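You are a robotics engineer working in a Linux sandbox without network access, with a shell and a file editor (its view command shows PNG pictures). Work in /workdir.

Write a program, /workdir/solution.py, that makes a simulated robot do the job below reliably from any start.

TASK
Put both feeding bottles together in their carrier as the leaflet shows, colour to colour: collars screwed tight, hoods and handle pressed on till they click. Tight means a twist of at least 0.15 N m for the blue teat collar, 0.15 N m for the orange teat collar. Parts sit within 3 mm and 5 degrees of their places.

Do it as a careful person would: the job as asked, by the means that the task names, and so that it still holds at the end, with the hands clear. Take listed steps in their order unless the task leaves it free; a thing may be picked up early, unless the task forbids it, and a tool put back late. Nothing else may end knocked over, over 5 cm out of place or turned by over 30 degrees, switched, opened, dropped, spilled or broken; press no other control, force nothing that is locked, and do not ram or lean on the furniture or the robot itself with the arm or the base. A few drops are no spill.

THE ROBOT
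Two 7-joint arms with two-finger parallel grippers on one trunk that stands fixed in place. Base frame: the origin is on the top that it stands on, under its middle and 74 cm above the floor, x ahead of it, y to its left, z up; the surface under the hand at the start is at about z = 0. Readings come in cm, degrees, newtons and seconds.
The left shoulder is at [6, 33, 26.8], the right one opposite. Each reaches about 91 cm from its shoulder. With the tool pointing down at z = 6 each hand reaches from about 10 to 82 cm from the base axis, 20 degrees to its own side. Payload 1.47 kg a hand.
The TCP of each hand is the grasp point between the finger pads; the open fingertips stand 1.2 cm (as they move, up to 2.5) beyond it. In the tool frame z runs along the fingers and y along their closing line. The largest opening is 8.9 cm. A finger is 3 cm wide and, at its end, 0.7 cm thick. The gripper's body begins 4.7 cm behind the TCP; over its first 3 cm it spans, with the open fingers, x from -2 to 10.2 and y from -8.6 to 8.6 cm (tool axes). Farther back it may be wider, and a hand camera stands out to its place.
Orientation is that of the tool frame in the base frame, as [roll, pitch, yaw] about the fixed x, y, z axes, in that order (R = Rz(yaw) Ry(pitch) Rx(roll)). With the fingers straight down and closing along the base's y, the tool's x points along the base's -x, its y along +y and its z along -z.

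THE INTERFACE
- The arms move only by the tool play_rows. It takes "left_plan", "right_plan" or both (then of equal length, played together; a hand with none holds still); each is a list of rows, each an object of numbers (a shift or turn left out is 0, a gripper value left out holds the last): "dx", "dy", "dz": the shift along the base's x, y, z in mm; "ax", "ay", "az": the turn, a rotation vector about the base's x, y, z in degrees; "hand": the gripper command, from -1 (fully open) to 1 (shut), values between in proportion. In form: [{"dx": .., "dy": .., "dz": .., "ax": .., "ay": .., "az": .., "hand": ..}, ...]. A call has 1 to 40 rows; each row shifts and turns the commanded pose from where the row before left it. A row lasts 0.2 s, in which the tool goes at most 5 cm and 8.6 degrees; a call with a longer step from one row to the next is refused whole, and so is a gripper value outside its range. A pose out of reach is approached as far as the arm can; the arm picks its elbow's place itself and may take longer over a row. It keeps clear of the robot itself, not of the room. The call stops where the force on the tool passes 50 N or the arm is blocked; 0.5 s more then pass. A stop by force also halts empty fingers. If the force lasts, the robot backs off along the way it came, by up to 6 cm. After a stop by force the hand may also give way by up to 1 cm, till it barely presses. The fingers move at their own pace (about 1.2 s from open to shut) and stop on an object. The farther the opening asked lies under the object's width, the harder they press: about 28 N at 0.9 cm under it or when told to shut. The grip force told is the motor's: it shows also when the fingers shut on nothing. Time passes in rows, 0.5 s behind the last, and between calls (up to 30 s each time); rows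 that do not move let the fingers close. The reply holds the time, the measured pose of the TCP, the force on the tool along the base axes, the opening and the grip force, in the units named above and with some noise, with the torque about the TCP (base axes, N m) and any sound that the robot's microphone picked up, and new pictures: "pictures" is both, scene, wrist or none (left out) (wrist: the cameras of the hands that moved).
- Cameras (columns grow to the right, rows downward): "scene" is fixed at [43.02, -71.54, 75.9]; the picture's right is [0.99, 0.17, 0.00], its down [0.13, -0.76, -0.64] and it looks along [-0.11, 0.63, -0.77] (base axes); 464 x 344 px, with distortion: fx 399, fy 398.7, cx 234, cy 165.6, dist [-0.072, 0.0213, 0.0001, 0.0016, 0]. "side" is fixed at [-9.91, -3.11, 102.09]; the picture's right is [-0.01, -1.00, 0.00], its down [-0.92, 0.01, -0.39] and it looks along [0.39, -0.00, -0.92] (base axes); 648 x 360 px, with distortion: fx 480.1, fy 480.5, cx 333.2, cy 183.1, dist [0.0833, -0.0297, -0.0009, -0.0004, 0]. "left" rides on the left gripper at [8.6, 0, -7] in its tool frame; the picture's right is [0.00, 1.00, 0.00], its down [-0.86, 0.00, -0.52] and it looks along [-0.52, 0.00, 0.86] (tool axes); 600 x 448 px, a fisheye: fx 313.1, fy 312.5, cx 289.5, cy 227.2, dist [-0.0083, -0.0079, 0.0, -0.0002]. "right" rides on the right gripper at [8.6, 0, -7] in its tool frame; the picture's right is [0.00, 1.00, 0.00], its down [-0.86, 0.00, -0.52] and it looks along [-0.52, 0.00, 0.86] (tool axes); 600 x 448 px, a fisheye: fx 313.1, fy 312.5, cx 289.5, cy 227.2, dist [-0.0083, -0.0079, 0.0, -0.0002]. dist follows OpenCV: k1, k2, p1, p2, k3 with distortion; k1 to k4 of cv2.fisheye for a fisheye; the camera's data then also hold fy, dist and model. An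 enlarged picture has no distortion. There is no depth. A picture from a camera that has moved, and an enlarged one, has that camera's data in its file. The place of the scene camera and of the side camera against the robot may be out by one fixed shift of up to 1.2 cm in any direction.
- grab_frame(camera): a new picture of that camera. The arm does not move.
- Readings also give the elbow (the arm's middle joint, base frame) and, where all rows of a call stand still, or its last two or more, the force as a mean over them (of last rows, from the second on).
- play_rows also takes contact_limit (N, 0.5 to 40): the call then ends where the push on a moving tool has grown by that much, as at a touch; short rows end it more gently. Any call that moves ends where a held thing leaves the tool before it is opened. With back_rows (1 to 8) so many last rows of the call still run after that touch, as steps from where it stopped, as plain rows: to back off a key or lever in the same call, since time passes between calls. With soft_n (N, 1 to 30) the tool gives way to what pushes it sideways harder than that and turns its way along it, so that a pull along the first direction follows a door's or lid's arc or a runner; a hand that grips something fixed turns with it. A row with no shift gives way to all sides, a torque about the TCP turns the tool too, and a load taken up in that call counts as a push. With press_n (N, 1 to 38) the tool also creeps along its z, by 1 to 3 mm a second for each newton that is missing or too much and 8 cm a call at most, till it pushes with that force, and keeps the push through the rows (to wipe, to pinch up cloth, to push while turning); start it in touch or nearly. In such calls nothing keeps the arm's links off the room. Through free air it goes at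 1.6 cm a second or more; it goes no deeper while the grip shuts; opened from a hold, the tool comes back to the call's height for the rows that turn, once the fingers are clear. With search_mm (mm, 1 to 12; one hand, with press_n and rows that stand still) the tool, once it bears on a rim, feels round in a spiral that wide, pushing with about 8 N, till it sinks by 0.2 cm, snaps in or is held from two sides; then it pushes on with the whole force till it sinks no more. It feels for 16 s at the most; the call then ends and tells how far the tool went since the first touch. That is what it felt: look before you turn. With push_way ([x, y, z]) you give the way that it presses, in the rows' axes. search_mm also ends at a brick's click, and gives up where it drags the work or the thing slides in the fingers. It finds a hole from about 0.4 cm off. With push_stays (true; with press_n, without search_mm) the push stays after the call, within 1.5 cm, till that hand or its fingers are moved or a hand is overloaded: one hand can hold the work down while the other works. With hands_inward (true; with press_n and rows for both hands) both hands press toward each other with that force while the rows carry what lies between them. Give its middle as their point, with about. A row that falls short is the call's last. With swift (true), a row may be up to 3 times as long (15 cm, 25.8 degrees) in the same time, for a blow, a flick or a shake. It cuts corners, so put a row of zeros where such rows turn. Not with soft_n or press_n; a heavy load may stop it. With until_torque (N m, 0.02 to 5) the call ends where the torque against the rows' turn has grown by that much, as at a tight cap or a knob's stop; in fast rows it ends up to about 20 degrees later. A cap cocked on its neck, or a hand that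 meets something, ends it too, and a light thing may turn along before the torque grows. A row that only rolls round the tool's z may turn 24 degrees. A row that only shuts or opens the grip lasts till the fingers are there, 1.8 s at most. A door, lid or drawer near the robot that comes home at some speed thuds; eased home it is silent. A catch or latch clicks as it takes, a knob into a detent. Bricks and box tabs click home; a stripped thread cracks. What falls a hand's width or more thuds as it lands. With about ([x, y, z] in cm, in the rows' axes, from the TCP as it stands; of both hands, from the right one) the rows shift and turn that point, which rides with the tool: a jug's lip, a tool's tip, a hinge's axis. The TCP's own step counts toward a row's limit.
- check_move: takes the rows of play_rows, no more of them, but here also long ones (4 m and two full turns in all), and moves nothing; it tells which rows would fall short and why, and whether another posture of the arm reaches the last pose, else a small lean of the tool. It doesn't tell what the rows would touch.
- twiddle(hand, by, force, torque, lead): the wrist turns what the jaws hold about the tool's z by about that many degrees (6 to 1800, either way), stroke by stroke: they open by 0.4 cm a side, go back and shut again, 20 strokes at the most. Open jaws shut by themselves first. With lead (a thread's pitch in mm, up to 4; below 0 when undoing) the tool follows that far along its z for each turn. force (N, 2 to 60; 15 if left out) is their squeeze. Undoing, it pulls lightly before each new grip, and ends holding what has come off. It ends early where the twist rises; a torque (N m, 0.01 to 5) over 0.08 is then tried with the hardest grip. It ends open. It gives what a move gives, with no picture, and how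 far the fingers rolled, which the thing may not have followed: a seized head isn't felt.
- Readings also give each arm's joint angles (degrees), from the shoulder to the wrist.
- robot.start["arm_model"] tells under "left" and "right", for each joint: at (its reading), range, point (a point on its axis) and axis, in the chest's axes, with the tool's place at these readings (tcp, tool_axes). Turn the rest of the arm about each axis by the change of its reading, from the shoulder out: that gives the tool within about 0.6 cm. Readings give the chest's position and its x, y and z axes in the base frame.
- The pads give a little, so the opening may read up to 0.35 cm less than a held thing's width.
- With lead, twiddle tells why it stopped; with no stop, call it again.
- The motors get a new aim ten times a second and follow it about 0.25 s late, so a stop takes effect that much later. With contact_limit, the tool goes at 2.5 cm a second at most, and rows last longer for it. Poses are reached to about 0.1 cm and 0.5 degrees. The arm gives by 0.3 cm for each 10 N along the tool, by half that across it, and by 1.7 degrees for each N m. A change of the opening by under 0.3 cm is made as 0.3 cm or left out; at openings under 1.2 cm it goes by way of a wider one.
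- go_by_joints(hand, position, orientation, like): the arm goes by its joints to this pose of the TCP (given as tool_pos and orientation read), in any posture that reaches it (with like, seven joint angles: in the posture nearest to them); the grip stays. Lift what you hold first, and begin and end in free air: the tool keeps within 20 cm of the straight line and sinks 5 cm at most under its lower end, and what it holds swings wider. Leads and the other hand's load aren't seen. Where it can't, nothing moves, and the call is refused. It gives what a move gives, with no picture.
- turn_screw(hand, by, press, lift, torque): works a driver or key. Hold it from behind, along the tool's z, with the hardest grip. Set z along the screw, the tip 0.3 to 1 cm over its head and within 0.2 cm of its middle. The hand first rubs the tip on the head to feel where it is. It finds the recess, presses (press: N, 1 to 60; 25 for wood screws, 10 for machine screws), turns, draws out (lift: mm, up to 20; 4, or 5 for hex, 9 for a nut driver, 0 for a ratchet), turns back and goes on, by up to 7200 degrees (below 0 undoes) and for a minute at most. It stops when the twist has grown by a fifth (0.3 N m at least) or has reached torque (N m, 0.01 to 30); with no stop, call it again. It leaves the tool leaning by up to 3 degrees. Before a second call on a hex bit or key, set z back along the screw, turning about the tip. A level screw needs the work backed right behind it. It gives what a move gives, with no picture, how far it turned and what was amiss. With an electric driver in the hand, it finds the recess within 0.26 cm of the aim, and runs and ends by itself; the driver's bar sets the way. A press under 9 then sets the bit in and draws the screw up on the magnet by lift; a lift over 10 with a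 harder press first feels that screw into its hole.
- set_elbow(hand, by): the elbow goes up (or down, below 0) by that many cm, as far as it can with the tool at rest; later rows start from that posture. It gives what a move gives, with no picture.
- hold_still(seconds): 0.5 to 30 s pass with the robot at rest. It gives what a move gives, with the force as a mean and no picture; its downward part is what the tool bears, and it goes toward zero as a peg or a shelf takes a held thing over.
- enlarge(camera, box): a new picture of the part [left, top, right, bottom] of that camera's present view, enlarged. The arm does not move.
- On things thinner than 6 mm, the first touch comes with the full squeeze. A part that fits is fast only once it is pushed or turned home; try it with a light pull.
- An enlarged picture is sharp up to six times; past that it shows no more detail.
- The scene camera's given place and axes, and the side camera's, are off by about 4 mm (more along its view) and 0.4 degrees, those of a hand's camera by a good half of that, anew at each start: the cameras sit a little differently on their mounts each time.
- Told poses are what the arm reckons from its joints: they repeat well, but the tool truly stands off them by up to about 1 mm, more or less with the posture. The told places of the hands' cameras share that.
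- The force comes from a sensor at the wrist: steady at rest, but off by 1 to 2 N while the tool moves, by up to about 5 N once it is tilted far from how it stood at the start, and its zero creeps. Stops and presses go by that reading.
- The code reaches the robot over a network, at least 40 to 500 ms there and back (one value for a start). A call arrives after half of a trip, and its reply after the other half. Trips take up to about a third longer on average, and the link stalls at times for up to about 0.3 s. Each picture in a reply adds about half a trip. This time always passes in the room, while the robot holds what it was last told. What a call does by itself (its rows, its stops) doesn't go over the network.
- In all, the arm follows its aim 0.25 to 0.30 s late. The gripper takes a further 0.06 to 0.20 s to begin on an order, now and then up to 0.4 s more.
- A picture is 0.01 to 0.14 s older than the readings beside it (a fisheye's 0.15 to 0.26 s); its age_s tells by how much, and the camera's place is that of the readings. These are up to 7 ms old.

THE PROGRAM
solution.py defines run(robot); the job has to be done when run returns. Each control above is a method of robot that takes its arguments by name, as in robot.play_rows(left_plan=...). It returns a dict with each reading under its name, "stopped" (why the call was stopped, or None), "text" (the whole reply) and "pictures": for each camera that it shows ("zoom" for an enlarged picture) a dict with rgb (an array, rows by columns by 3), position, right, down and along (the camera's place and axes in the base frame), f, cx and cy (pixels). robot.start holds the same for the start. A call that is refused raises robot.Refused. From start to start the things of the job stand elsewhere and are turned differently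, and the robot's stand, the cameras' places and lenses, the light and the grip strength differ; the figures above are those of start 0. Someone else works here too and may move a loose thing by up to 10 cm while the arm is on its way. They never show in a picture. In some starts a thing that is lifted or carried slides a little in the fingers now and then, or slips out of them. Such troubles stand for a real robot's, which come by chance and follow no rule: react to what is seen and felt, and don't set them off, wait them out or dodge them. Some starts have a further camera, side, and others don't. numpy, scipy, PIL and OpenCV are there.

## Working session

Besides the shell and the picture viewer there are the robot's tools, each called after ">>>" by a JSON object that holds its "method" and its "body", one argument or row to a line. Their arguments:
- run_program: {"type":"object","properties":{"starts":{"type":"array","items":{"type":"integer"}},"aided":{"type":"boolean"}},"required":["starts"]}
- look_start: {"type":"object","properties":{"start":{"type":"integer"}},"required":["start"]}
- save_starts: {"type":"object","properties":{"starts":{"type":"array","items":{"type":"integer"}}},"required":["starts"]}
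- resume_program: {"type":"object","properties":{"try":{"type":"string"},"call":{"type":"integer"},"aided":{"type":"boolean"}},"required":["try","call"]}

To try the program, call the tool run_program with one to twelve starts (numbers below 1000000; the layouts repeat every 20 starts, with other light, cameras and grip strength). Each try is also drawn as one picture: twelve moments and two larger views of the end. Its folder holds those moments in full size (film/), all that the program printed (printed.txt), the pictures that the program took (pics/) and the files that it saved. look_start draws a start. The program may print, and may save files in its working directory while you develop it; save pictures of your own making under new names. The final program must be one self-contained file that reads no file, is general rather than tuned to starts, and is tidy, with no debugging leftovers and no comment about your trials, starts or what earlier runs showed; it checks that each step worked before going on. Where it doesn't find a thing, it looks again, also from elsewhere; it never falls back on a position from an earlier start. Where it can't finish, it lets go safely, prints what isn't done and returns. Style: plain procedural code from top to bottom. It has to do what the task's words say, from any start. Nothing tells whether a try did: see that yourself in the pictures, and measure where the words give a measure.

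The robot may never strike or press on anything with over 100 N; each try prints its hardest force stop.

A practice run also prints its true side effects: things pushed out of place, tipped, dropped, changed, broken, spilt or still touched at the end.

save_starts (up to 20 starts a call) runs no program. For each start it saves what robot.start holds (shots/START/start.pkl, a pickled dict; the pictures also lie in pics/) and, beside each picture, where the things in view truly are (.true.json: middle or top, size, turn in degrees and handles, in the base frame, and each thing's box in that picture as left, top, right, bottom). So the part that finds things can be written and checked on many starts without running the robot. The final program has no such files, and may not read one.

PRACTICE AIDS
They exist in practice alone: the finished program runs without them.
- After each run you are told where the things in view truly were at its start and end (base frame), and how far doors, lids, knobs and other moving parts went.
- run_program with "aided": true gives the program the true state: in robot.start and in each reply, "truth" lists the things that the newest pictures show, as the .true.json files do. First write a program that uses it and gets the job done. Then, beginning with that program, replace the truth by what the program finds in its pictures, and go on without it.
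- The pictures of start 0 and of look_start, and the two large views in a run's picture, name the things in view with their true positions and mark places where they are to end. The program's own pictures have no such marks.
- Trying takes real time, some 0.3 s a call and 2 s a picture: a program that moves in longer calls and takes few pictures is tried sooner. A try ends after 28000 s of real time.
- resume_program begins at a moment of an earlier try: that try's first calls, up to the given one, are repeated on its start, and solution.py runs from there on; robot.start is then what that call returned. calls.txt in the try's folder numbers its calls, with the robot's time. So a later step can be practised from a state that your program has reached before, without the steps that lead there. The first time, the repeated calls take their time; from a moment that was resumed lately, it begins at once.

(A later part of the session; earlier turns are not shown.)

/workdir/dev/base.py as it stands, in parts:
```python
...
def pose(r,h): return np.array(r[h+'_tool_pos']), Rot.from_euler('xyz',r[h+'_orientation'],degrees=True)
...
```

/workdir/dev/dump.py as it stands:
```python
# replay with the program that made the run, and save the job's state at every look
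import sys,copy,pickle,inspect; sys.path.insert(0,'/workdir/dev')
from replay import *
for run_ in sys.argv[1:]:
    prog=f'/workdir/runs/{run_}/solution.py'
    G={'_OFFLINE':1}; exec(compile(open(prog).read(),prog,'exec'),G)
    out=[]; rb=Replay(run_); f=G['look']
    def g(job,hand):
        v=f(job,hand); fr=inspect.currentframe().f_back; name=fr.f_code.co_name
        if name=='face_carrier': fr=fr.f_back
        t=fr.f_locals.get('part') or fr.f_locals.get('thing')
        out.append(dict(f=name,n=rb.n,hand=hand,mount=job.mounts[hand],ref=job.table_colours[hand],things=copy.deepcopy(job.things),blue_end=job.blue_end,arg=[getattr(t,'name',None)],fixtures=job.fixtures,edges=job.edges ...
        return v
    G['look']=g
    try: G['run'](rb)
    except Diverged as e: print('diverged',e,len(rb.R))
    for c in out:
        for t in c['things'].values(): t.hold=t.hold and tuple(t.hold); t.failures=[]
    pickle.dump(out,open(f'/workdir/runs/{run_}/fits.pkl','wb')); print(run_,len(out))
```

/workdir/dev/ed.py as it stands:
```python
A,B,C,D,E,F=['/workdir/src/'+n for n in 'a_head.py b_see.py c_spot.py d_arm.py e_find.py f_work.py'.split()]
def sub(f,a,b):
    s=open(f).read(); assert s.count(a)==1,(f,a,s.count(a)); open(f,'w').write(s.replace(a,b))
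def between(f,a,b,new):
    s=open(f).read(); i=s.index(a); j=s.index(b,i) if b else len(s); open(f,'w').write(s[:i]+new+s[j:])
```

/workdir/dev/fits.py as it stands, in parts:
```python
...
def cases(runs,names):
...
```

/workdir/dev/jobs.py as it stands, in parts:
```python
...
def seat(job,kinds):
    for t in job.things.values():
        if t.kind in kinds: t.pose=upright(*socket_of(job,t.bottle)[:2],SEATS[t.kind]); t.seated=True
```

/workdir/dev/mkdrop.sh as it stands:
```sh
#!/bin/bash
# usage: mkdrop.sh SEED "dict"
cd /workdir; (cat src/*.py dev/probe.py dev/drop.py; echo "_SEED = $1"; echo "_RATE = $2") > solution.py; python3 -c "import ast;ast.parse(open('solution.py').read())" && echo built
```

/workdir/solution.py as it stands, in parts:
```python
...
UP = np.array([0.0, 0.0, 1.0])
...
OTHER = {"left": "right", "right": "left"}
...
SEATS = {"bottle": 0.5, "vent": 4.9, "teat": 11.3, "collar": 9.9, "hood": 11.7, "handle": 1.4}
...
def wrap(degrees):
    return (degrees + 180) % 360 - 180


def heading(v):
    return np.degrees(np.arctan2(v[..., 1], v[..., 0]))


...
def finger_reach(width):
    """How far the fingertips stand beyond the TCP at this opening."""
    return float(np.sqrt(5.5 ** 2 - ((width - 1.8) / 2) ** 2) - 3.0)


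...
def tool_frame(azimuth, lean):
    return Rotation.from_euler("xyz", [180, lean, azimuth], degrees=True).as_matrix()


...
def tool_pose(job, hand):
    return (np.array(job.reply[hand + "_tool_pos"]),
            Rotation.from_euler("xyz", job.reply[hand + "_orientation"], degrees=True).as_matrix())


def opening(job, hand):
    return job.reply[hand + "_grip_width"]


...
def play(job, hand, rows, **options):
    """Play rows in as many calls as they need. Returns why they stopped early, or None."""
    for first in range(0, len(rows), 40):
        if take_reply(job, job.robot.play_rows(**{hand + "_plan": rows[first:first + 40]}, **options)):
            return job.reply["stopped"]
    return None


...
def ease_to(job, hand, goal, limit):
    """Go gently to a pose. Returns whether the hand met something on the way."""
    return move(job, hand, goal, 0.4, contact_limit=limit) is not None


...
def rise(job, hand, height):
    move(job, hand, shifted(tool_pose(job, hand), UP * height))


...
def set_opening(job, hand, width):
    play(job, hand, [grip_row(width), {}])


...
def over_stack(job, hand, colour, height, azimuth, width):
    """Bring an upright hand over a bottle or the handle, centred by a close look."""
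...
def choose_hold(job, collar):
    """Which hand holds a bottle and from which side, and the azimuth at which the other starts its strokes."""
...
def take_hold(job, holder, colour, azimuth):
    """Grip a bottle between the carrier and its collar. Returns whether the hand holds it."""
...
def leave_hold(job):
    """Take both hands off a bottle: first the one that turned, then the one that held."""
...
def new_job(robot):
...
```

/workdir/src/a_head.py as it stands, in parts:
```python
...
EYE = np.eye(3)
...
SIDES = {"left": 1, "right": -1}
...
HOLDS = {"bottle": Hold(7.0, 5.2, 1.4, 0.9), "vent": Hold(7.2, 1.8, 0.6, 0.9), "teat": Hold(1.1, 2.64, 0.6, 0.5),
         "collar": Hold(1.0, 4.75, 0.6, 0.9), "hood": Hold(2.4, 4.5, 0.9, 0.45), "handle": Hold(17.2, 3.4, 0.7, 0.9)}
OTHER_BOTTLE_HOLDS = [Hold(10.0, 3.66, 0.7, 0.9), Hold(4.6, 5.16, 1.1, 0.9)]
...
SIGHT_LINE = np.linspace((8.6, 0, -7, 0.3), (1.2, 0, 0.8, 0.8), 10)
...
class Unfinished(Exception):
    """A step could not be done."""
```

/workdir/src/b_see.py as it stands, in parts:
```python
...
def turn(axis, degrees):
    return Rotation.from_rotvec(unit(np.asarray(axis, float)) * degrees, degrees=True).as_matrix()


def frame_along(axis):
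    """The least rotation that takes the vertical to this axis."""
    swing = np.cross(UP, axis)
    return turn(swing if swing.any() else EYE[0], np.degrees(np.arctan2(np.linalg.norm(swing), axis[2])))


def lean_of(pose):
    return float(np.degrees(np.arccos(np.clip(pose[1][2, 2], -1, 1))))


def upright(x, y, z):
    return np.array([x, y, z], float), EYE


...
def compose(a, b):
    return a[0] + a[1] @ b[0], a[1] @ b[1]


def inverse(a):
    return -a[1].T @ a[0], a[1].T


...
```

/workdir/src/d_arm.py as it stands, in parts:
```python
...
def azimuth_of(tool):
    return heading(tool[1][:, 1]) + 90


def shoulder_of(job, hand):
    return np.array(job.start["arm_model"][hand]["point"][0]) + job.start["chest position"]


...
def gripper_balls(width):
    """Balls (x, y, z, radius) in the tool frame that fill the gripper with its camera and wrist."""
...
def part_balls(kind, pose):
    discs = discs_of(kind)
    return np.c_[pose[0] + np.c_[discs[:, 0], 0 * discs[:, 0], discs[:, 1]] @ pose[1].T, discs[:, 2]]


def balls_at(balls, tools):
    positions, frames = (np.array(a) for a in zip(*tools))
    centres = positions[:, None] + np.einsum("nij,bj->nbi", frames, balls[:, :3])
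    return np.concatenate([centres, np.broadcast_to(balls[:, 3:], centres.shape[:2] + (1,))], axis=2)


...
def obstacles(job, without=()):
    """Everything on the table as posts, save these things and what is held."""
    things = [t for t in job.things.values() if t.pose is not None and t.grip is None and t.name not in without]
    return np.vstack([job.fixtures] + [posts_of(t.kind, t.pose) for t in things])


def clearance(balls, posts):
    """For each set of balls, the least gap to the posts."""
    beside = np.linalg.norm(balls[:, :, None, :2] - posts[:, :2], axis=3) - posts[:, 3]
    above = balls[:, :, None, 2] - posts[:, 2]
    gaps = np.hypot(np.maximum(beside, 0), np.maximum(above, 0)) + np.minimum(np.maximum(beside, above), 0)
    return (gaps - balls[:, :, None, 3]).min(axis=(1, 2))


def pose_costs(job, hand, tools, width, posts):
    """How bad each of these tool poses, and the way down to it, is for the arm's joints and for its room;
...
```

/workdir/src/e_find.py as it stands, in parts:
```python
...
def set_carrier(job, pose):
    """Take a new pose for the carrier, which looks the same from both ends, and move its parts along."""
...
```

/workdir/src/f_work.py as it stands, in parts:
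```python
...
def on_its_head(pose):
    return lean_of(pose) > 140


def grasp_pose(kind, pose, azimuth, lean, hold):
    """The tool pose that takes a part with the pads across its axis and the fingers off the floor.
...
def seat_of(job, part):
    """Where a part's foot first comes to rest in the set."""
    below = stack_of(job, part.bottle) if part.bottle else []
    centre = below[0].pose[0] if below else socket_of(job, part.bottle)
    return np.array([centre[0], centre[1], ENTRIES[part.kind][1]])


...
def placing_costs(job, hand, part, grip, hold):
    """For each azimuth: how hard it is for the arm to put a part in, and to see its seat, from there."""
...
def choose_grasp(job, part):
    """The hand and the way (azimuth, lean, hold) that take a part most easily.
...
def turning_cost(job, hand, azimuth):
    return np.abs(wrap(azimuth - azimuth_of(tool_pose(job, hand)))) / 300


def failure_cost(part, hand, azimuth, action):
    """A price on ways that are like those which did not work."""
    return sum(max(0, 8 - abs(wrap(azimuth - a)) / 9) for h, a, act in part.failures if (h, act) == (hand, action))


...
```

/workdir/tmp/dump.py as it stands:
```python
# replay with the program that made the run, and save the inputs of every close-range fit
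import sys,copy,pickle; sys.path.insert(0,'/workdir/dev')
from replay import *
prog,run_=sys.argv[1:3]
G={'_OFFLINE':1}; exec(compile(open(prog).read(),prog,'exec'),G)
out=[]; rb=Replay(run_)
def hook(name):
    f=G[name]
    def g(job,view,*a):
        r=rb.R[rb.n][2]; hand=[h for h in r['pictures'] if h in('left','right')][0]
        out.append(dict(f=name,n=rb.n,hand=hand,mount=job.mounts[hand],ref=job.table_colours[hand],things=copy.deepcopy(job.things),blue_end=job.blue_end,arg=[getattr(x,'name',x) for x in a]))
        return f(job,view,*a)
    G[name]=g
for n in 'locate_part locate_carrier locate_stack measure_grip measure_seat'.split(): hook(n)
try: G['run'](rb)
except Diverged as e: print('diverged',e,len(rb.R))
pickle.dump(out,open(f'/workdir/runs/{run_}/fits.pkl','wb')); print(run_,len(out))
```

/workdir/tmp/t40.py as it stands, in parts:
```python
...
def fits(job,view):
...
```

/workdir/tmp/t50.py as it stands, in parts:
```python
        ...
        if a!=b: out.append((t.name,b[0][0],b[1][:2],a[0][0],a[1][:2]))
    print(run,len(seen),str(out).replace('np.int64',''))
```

```bash
cd /workdir && export OMP_NUM_THREADS=1 && python3 dev/dump.py 029_start128 && grep -B3 -m1 ">> fit_part(handle" runs/029_start128/log.txt | cut -c1-160 && cat > tmp/mkundo.py <<'E'
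import sys; sys.path.insert(0,'/workdir/dev')
from fits import *
C=pickle.load(open('/workdir/runs/029_start128/fits.pkl','rb'))
c=[c for c in C if c['f']=='fetch' and c['arg'][0]=='handle'][0]
mounts={x['hand']:(x['mount'][0].tolist(),x['mount'][1].tolist()) for x in C}
refs={x['hand']:x['ref'].tolist() for x in C}
things={k:(t.pose[0].tolist(),t.pose[1].tolist(),t.seated) for k,t in c['things'].items()}
src=''.join(open(f).read() for f in sorted(glob.glob('/workdir/src/*.py')))+open('/workdir/dev/probe.py').read()
src+=f'''
def _run(robot):
    job=new_job(robot)
    for k,(p,R,s) in {things!r}.items(): job.things[k].pose=(np.array(p),np.array(R)); job.things[k].seated=s
    job.mounts={{h:(np.array(a),np.array(b)) for h,(a,b) in {mounts!r}.items()}}
    job.table_colours={{h:np.array(a,np.float32) for h,a in {refs!r}.items()}}
    job.fixtures=np.array({c['fixtures'].tolist()!r}); job.edges={ {k:float(v) for k,v in c['edges'].items()}!r}; job.blue_end=np.array({c['blue_end'].tolist()!r})
    for colour in ('blue','orange'):
        collar=job.things[colour+' collar']
        holder,azimuth,start=choose_hold(job,collar); hand=OTHER[holder]
        print(colour,'held',take_hold(job,holder,colour,azimuth))
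        start-=20; width=4.75
        centre=over_stack(job,hand,colour,22,start,width+1.7)
        grasp=centre+UP*(SEATS['collar']+0.5+finger_reach(width)),tool_frame(start,0)
        print('met',ease_to(job,hand,grasp,6))
        zero=job.reply[hand+'_torque'][2]; zh=job.reply[holder+'_torque'][2]
        set_opening(job,hand,0); out=[]
        for i in range(18):
            play(job,hand,[{{'az':1.0}}]+[{{}}]*3)
            out.append('%.0f:%.2f'%(wrap(heading(tool_pose(job,hand)[1][:,0])-start),job.reply[hand+'_torque'][2]-zero))
        print(colour,opening(job,hand),' '.join(out))
        set_opening(job,hand,width+1.7); rise(job,hand,10); leave_hold(job)
'''
open('/workdir/solution.py','w').write(src)
E
python3 tmp/mkundo.py && python3 -c "import ast;ast.parse(open('/workdir/solution.py').read())"
```

```text
029_start128 72
  #331 t637 r n6 {'press_n': 10} p[28.2, 4.77, 18.95] o[-0.1, -0.1] F[-1.6, -1.0, 8.4] Tz-0.01 w0.00/18 J[50, -3, 9, 127, 0, 55, 59]  
  #332 t638 r n6 {'press_n': 16} p[28.21, 4.81, 18.91] o[-0.1, -0.1] F[-2.6, -2.3, 14.7] Tz-0.01 w0.00/22 J[50, -3, 9, 127, 0, 55, 59]  {'heard': 'snap'}
  #333 t640 r n3  p[28.1, 4.62, 22.96] o[0.0, -0.1] F[-0.7, -0.1, 0.2] Tz0.01 w0.00/18 J[49, -6, 9, 123, 1, 62, 58]  
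>> fit_part(handle)
```

```bash
cd /workdir && cat > tmp/t51.py <<'E'
import sys; sys.path.insert(0,'/workdir/dev')
from fits import *
import vis, builtins, copy
from multiprocessing import Pool
RUNS=['028_start112','028_start115','028_start118','027_start103','027_start104','027_start109']
BASE={}
for run in RUNS:
    for c,job,v in cases([run],['fetch']):
        if c['arg'][0]=='blue bottle': BASE[run]=job; break
rec=[]
def mymin(*a,**k):
    r=builtins.min(*a,**k)
    if len(a)==1 and isinstance(r,tuple) and len(r) in (3,4) and isinstance(r[1],str): rec.append(r[0])
    return r
vis.min=mymin
def one(seed):
    rng=np.random.default_rng(seed); run=RUNS[seed%6]; job=copy.deepcopy(BASE[run])
    mid=(job.things['blue teat'].pose[0][1]+job.things['orange teat'].pose[0][1])/2
    for _ in range(200):
        pose=np.array([rng.uniform(21,40),mid+rng.uniform(-13,13),0]),turn(UP,rng.uniform(0,180))
        if clearance(part_balls('carrier',pose)[None]*(1,1,0,1),obstacles(job,['carrier']))[0]>2.5: break
    set_carrier(job,pose); out={}
    for name in ["blue bottle", "orange bottle", "orange vent", "blue vent", "blue teat", "orange teat","blue collar", "orange collar", "blue hood", "orange hood", "handle"]:
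        t=job.things[name]
        try:
            hand,way=choose_grasp(job,t); g=rec[-1]
            grip=compose(inverse(grasp_pose(t.kind,t.pose,*way)),t.pose)
            out[name]=(g,placing_costs(job,hand,t,grip,way[2]).min())
            t.pose=upright(*seat_of(job,t)[:2],SEATS[t.kind]); t.seated=True
            if t.kind=='collar':
                az=heading(t.pose[0]-shoulder_of(job,hand))+155
                posts=obstacles(job); posts=posts[np.linalg.norm(posts[:,:2]-t.pose[0][:2],axis=1)>1]
                tools=[(t.pose[0]*(1,1,0)+UP*12.5,tool_frame(az-d,0)) for d in range(0,311,15)]
                clr=clearance(balls_at(gripper_balls(6.45),tools),posts).min()
                choose_hold(job,t); out['hold '+name]=(rec[-1],0); out['spin '+name]=(0,max(0,10*(1-clr)))
        except Unfinished as e: out['FAIL '+name]=(99,99)
    return seed,run,pose[0][:2].round(0),round(heading(pose[1][:,0])),out
if __name__=='__main__':
    R=Pool(2).map(one,range(120))
    for seed,run,p,y,out in sorted(R,key=lambda r:-max(max(v) for v in r[4].values()))[:14]:
        print(seed,run,p,y,{k:tuple(int(x) for x in v) for k,v in out.items() if max(v)>7})
E
OMP_NUM_THREADS=1 timeout 560 python3 tmp/t51.py
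```

```text
119 027_start109 [24.  8.] 4 {'blue bottle': (0, 2210), 'orange bottle': (2, 2207), 'orange vent': (0, 1946), 'blue vent': (0, 1953), 'handle': (0, 3170)}
41 027_start109 [31.  4.] 61 {'blue bottle': (0, 2209), 'orange bottle': (2, 2209), 'orange vent': (0, 1950), 'blue vent': (0, 1952), 'handle': (0, 3169)}
112 027_start104 [23.  9.] 144 {'blue bottle': (0, 2214), 'orange bottle': (1, 2211), 'orange vent': (0, 1945), 'blue vent': (0, 1952), 'handle': (0, 3168)}
81 027_start103 [29.  5.] 164 {'blue bottle': (0, 2215), 'orange bottle': (0, 2216), 'orange vent': (0, 1946), 'blue vent': (0, 1954), 'blue teat': (0, 965), 'orange teat': (0, 967), 'blue hood': (0, 993), 'orange hood': (0, 994), 'handle': (0, 3167)}
34 027_start104 [21. 10.] 44 {'blue bottle': (0, 2215), 'orange bottle': (1, 2208), 'orange vent': (0, 1947), 'blue vent': (0, 1953), 'handle': (0, 3166)}
0 028_start112 [33.  2.] 7 {'blue bottle': (0, 2209), 'orange bottle': (1, 2207), 'orange vent': (0, 1949), 'blue vent': (0, 1947), 'orange teat': (0, 967), 'orange hood': (0, 994), 'handle': (0, 3166)}
44 028_start118 [23. -2.] 73 {'blue bottle': (0, 2210), 'orange bottle': (0, 2215), 'orange vent': (0, 1954), 'blue vent': (0, 1954), 'blue teat': (0, 966), 'orange teat': (0, 965), 'handle': (0, 3165)}
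61 028_start115 [28. -4.] 121 {'blue bottle': (0, 2208), 'orange bottle': (0, 2211), 'orange vent': (0, 1952), 'blue vent': (0, 1949), 'blue teat': (0, 966), 'handle': (0, 3165)}
70 027_start104 [28.  6.] 58 {'blue bottle': (0, 2212), 'orange bottle': (1, 2207), 'orange vent': (0, 1951), 'blue vent': (0, 1954), 'handle': (0, 3165)}
92 028_start118 [32. -6.] 63 {'blue bottle': (0, 2212), 'orange bottle': (0, 2215), 'orange vent': (0, 1954), 'blue vent': (0, 1945), 'blue teat': (0, 967), 'orange teat': (0, 966), 'handle': (0, 3164)}
115 028_start115 [34. -9.] 98 {'blue bottle': (0, 2211), 'orange bottle': (0, 2210), 'orange vent': (0, 1954), 'blue vent': (0, 1948), 'blue teat': (0, 967), 'handle': (0, 3164)}
91 028_start115 [26. -1.] 147 {'blue bottle': (0, 2211), 'orange bottle': (0, 2207), 'orange vent': (0, 1950), 'blue vent': (0, 1954), 'blue teat': (0, 966), 'handle': (0, 3164)}
94 027_start104 [26.  8.] 130 {'blue bottle': (0, 2214), 'orange bottle': (1, 2207), 'orange vent': (0, 1946), 'blue vent': (0, 1953), 'handle': (0, 3164)}
6 028_start112 [31.  4.] 66 {'blue bottle': (0, 2208), 'orange bottle': (1, 2209), 'orange vent': (0, 1949), 'blue vent': (0, 1952), 'orange teat': (0, 966), 'orange hood': (0, 994), 'handle': (0, 3164)}
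```

```bash
cd /workdir && python3 - <<'E'
import sys; sys.path.insert(0,'/workdir/dev')
from ed import *
sub(B,'''    swing = np.cross(UP, axis)
    return turn(swing if swing.any() else EYE[0], np.degrees(np.arctan2(np.linalg.norm(swing), axis[2])))
''','''    swing = np.cross(UP, axis)
    sine = np.linalg.norm(swing)
    return turn(swing if sine > 1e-6 else EYE[0], np.degrees(np.arctan2(sine, axis[2])))
''')
E
OMP_NUM_THREADS=1 timeout 560 python3 tmp/t51.py
```

```text
79 028_start115 [ 22. -22.] 23 {'orange bottle': (0, 108), 'orange vent': (0, 104), 'hold orange collar': (11, 0), 'spin orange collar': (0, 42)}
25 028_start115 [ 24. -24.] 39 {'orange bottle': (0, 105), 'orange vent': (0, 104), 'spin orange collar': (0, 34)}
28 027_start104 [ 22. -12.] 59 {'orange bottle': (1, 102)}
85 028_start115 [ 22. -12.] 83 {'orange bottle': (0, 102)}
103 028_start115 [ 27. -18.] 33 {'orange bottle': (0, 102)}
116 028_start118 [24. 14.] 172 {'blue bottle': (0, 102), 'hold blue collar': (7, 0)}
13 028_start115 [ 26. -22.] 170 {'hold blue collar': (46, 0)}
81 027_start103 [29.  5.] 164 {}
36 028_start112 [24.  5.] 161 {}
91 028_start115 [26. -1.] 147 {}
35 027_start109 [27.  0.] 168 {}
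33 027_start103 [29. 15.] 163 {}
22 027_start104 [28. -8.] 16 {}
10 027_start104 [24.  0.] 24 {}
```

>>> {"method": "resume_program", "body": {
  "try": "029_start128",
  "call": 333
}}

```text
start 128: the program ran to its end; ended at 771 s after 75 calls; force stops 0; side effects: none; picture: runs/030_start128/film.png
truly, at the start (base frame, cm): bottle carrier middle [27.8, 9.7, 1.7], turned 95.0 degrees; blue feeding bottle middle [43.4, 45.4, 5.7], turned -102.0 degrees; vent tube middle [42.8, 37.3, 4.6], turned 78.0 degrees; teat middle [33.3, 31.1, 2.5], turned 78.0 degrees; orange feeding bottle middle [36.6, -31.1, 5.7], turned -73.0 degrees; vent tube middle [41.9, -21.1, 4.6], turned 107.0 degrees; teat middle [31.9, -15.8, 2.5], turned 107.0 degrees; blue teat collar middle [28.6, -32.5, 1.6], turned 107.0 degrees; blue bottle hood middle [28.5, 47.5, 2.7], turned 78.0 degrees; orange teat collar middle [25.7, 33.8, 1.6], turned 78.0 degrees; orange bottle hood middle [24.5, -19.1, 2.7], turned 107.0 degrees; carrier handle middle [44.4, -29.2, 9.7], turned 107.0 degrees; bottle leaflet middle [62.5, 6.0, 13.3], turned -90.0 degrees; green drying tray middle [34.9, 39.0, 3.0], turned -102.0 degrees; purple drying tray middle [34.2, -23.4, 3.0], turned -73.0 degrees
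truly, at the end (base frame, cm): bottle carrier middle [27.9, 10.0, 1.7], turned 93.0 degrees; blue feeding bottle middle [27.6, 15.6, 5.8], turned -150.0 degrees; vent tube middle [27.6, 15.6, 8.8], turned 82.0 degrees; teat middle [27.6, 15.6, 13.4], turned 82.0 degrees; orange feeding bottle middle [28.2, 4.5, 5.8], turned 12.0 degrees; vent tube middle [28.2, 4.5, 8.8], turned 138.0 degrees; teat middle [28.2, 4.5, 13.4], turned 111.0 degrees; blue teat collar middle [27.6, 15.6, 11.1], turned -75.0 degrees; blue bottle hood middle [27.6, 15.6, 14.1], turned 84.0 degrees; orange teat collar middle [28.2, 4.5, 11.1], turned -130.0 degrees; orange bottle hood middle [28.2, 4.5, 14.1], turned 124.0 degrees; carrier handle middle [44.4, -29.2, 9.7], turned 107.0 degrees; purple drying tray middle [34.2, -23.4, 3.0], turned -73.0 degrees; green drying tray middle [34.9, 39.0, 3.0], turned -102.0 degrees; bottle leaflet middle [62.5, 6.0, 13.3], turned -90.0 degrees
blue held True
met False
blue 4.68 0:-0.24 2:-0.47 2:-0.41 3:-0.29 4:-0.43 5:-0.27 6:-0.31 8:-0.24 9:-0.35 9:-0.34 10:-0.33 12:-0.27 12:-0.19 14:-0.09 15:-0.20 16:-0.13 17:-0.15 18:-0.43
orange held True
met False
orange 4.68 1:-0.10 1:-0.41 2:-0.35 4:-0.20 5:-0.14 6:-0.10 7:-0.11 8:-0.03 9:-0.01 10:-0.05 11:-0.03 12:-0.03 13:0.02 14:-0.02 15:-0.01 16:0.02 17:-0.02 18:0.00
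```

```bash
cd /workdir && python3 - <<'E'
import sys; sys.path.insert(0,'/workdir/dev')
from ed import *
between(F,'def choose_grasp(job, part):','def turning_cost','''def grasp_ways(pose):
    """The azimuths and leans at which a part that rests like this can be taken, each with its price."""
    if on_its_head(pose):
        return [(azimuth, lean, 0) for azimuth in AZIMUTHS for lean in (-45, 45)]
    if lean_of(pose) > 45:
        return [(heading(pose[1][2]) + 180 * (lean < 0), lean, (lean / 50) ** 2)
                for lean in (35, 45, 55, 65, 75, 90, -65, -75, -90)]
    return [(azimuth, lean, 0.6 * (lean != 0) + (lean / 25) ** 2)
            for azimuth in AZIMUTHS for lean in (0, -15, 15, -25, 25, -35, 35)]


def choose_grasp(job, part):
    """The hand and the way (azimuth, lean, hold) that most easily take a part and set it upright in its seat."""
    usual, fallen, ways = HOLDS[part.kind], lean_of(part.pose) > 45, grasp_ways(part.pose)
    posts = obstacles(job, [part.name])
    posts = posts[fallen | (np.linalg.norm(posts[:, :2] - part.pose[0][:2], axis=1) > 1.6)]
    options = []
    for hold in [usual] + (OTHER_BOTTLE_HOLDS if fallen and part.kind == "bottle" else []):
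        tools = [grasp_pose(part.kind, part.pose, azimuth, lean, hold) for azimuth, lean, _ in ways]
        grips = {lean: compose(inverse(tool), part.pose) for tool, (_, lean, _) in zip(tools, ways)}
        hidden = clearance(balls_at(SIGHT_LINE, tools), posts) < 0
        for hand, side in SIDES.items():
            across = -side * part.pose[0][1]
            costs = pose_costs(job, hand, tools, hold.width + 2.4, posts)[0] + 2 * hidden + 2 * (hold != usual)
            costs += 6 * (across > 0) + 2 * max(across - 12, 0)
            placing = {lean: 0 if on_its_head(part.pose) else placing_costs(job, hand, part, grip, hold).min()
                       for lean, grip in grips.items()}
            for cost, tool, (azimuth, lean, price) in zip(costs, tools, ways):
                cost += price + placing[lean] + turning_cost(job, hand, azimuth_of(tool))
                options.append((cost + failure_cost(part, hand, azimuth, (lean, hold)), hand, (azimuth, lean, hold)))
    if min(options)[0] > 60:
        raise Unfinished(f"the {part.name} lies where it cannot be taken")
    return min(options)[1:]


''')
E
cat > tmp/t52.py <<'E'
import sys; sys.path.insert(0,'/workdir/dev')
from fits import *
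import vis
G={}
for f in sorted(glob.glob('/workdir/old/src029/*.py')): exec(compile(open(f).read(),f,'exec'),G)
for run in sys.argv[1:]:
    seen=set(); out=[]; T=[]
    for c,job,v in cases([run],['fetch']):
        t=job.things[c['arg'][0]]
        key=(t.name,tuple(np.round(t.pose[0]/3)))
        if key in seen or t.grip is not None: continue
        seen.add(key); t.failures=[]
        t0=time.time(); a=choose_grasp(job,t); T.append(time.time()-t0); b=G['choose_grasp'](job,t)
        if a!=b: out.append((t.name,b[0][0],b[1][:2],a[0][0],a[1][:2]))
    print(run,len(seen),'%.1fs'%np.mean(T),str(out).replace('np.int64','').replace('np.float64',''))
E
export OMP_NUM_THREADS=1; python3 tmp/t52.py 028_start112 028_start115 028_start118 027_start103 027_start104 027_start109 029_start128
```

```text
028_start112 12 1.1s []
028_start115 11 1.1s []
028_start118 14 1.1s []
027_start103 12 1.1s []
027_start104 12 1.0s []
027_start109 13 1.0s []
029_start128 12 1.1s []
```

```bash
cd /workdir && sed -i 's/map(one,range(120))/map(one,[79,25,28,85,103,116,13]+list(range(120,170)))/; s/out\[name\]=(g,/out[name+" l%d"%way[1]]=(g,/; s/if max(v)>7})/if max(v)>4})/' tmp/t51.py && OMP_NUM_THREADS=1 timeout 570 python3 tmp/t51.py
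```

```text
13 028_start115 [ 26. -22.] 170 {'hold blue collar': (46, 0)}
79 028_start115 [ 22. -22.] 23 {'hold orange collar': (11, 0), 'spin orange collar': (0, 42)}
25 028_start115 [ 24. -24.] 39 {'hold orange collar': (4, 0), 'spin orange collar': (0, 34)}
163 028_start115 [ 36. -23.] 102 {'hold orange collar': (33, 0)}
156 028_start112 [24. -5.] 18 {'hold orange collar': (32, 0)}
150 028_start112 [21. 19.] 141 {'hold blue collar': (17, 0), 'spin blue collar': (0, 30)}
127 028_start115 [ 22. -19.] 54 {'spin orange collar': (0, 19)}
126 028_start112 [21. 19.] 12 {'hold orange collar': (13, 0)}
152 028_start118 [25. -2.] 9 {'hold orange collar': (7, 0)}
116 028_start118 [24. 14.] 172 {'hold blue collar': (7, 0)}
136 027_start104 [ 23. -11.] 21 {'hold orange collar': (6, 0)}
129 027_start103 [28.  6.] 162 {'hold blue collar': (6, 0)}
139 028_start115 [29. -9.] 26 {'hold orange collar': (5, 0)}
169 028_start115 [30. -4.] 83 {}
```

```bash
cd /workdir && python3 - <<'E'
import sys; sys.path.insert(0,'/workdir/dev')
from ed import *
sub(F,'lies where it cannot be taken','cannot be brought to its seat from where it lies')
E
cat dev/drop.py; dev/mkdrop.sh 11 "dict(bottle=0.25, vent=0.2, teat=0.2, collar=0.2, hood=0.2, handle=0.4)"; mkdir -p old/src031 && cp src/*.py old/src031/
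```

```text
# ======== dev: forced drops
_PLAN = {}
_ARM = []
_aim0 = aim
def aim(job, hand, part):
    if not _PLAN:
        rng = _G['rng'] = np.random.default_rng(int(abs(job.start['left_tool_pos'][0] * 1000 + job.start['right_tool_pos'][1] * 77777)) + _SEED)
        _PLAN['-'] = 0
        for t in job.things.values():
            if t.kind != 'carrier' and rng.random() < _RATE.get(t.kind, 0): _PLAN[t.name] = rng.choice(list('ABCDE'), p=[0.08, 0.17, 0.5, 0.13, 0.12])
        _log('DROP plan', _PLAN and {k: str(v) for k, v in _PLAN.items()})
    if part.name in _PLAN: _ARM[:] = [_PLAN.pop(part.name), hand, part, job, False]
    return _aim0(job, hand, part)
class _Dropper:
    def __init__(self, robot):
        self._r = robot; self.start = robot.start; self.Refused = robot.Refused
    def __getattr__(self, name):
        f = getattr(self._r, name)
        def call(**k):
            if not _ARM: return f(**k)
            stage, hand, part, job, seen = _ARM
            if (k.get('hand') or ('left' if 'left_plan' in k else 'right')) != hand: return f(**k)
            _, width, _, squeeze = part.hold
            def drop(step=np.zeros(3)):
                _ARM.clear()
                row = dict(zip(('dx', 'dy', 'dz'), (10 * step).tolist()))
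                self._r.play_rows(**{hand + '_plan': [dict(row, **grip_row(width + 1.3))] + [row] * 2 + [{}] * 3})
                r = self._r.play_rows(**{hand + '_plan': [grip_row(width - squeeze), {}]}, pictures='scene')
                t = [(x['name'], x['centre'], x['tilt']) for x in r.get('truth') or [] if x['name'] in (_NAMES[part.kind], part.colour + ' ' + _NAMES[part.kind])]
                _log('DROP', stage, part.name, np.round(r[hand + '_tool_pos']), t)
                return dict(r, stopped='the held thing left the tool')
            if stage == 'A' or (stage == 'B' and name == 'go_by_joints'): return drop()
            if stage == 'C' and name == 'go_by_joints':
                a, b = np.array(job.reply[hand + '_joint angles']), np.array(k['like'])
                s = _G['rng'].uniform(0.05, 0.75)
                p, R = arm_chain(job, hand, np.array([a + (b - a) * s, a + (b - a) * (s + 0.07)]))[:2]
                f(hand=hand, position=p[0].tolist(), orientation=Rotation.from_matrix(R[0]).as_euler('xyz', degrees=True).tolist(), like=(a + (b - a) * s).tolist())
                return drop(p[1] - p[0])
            if stage == 'D' and seen and 'pictures' not in k: return drop()
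            if stage == 'E' and 'contact_limit' in k: return drop()
            if 'pictures' in k: _ARM[4] = True
            return f(**k)
        return call
def run(robot):
    t0 = _tm.time()
    try:
        _run(_Dropper(_Spy(robot)))
    finally:
        _log('real %.0f cpu %.0f' % (_tm.time() - t0, _tm.process_time()))
        if '_OFFLINE' not in globals():
            open('log.txt', 'w').write('\n'.join(_LOG) + '\n'); _pk.dump(_REC, open('rec.pkl', 'wb'))
built
```

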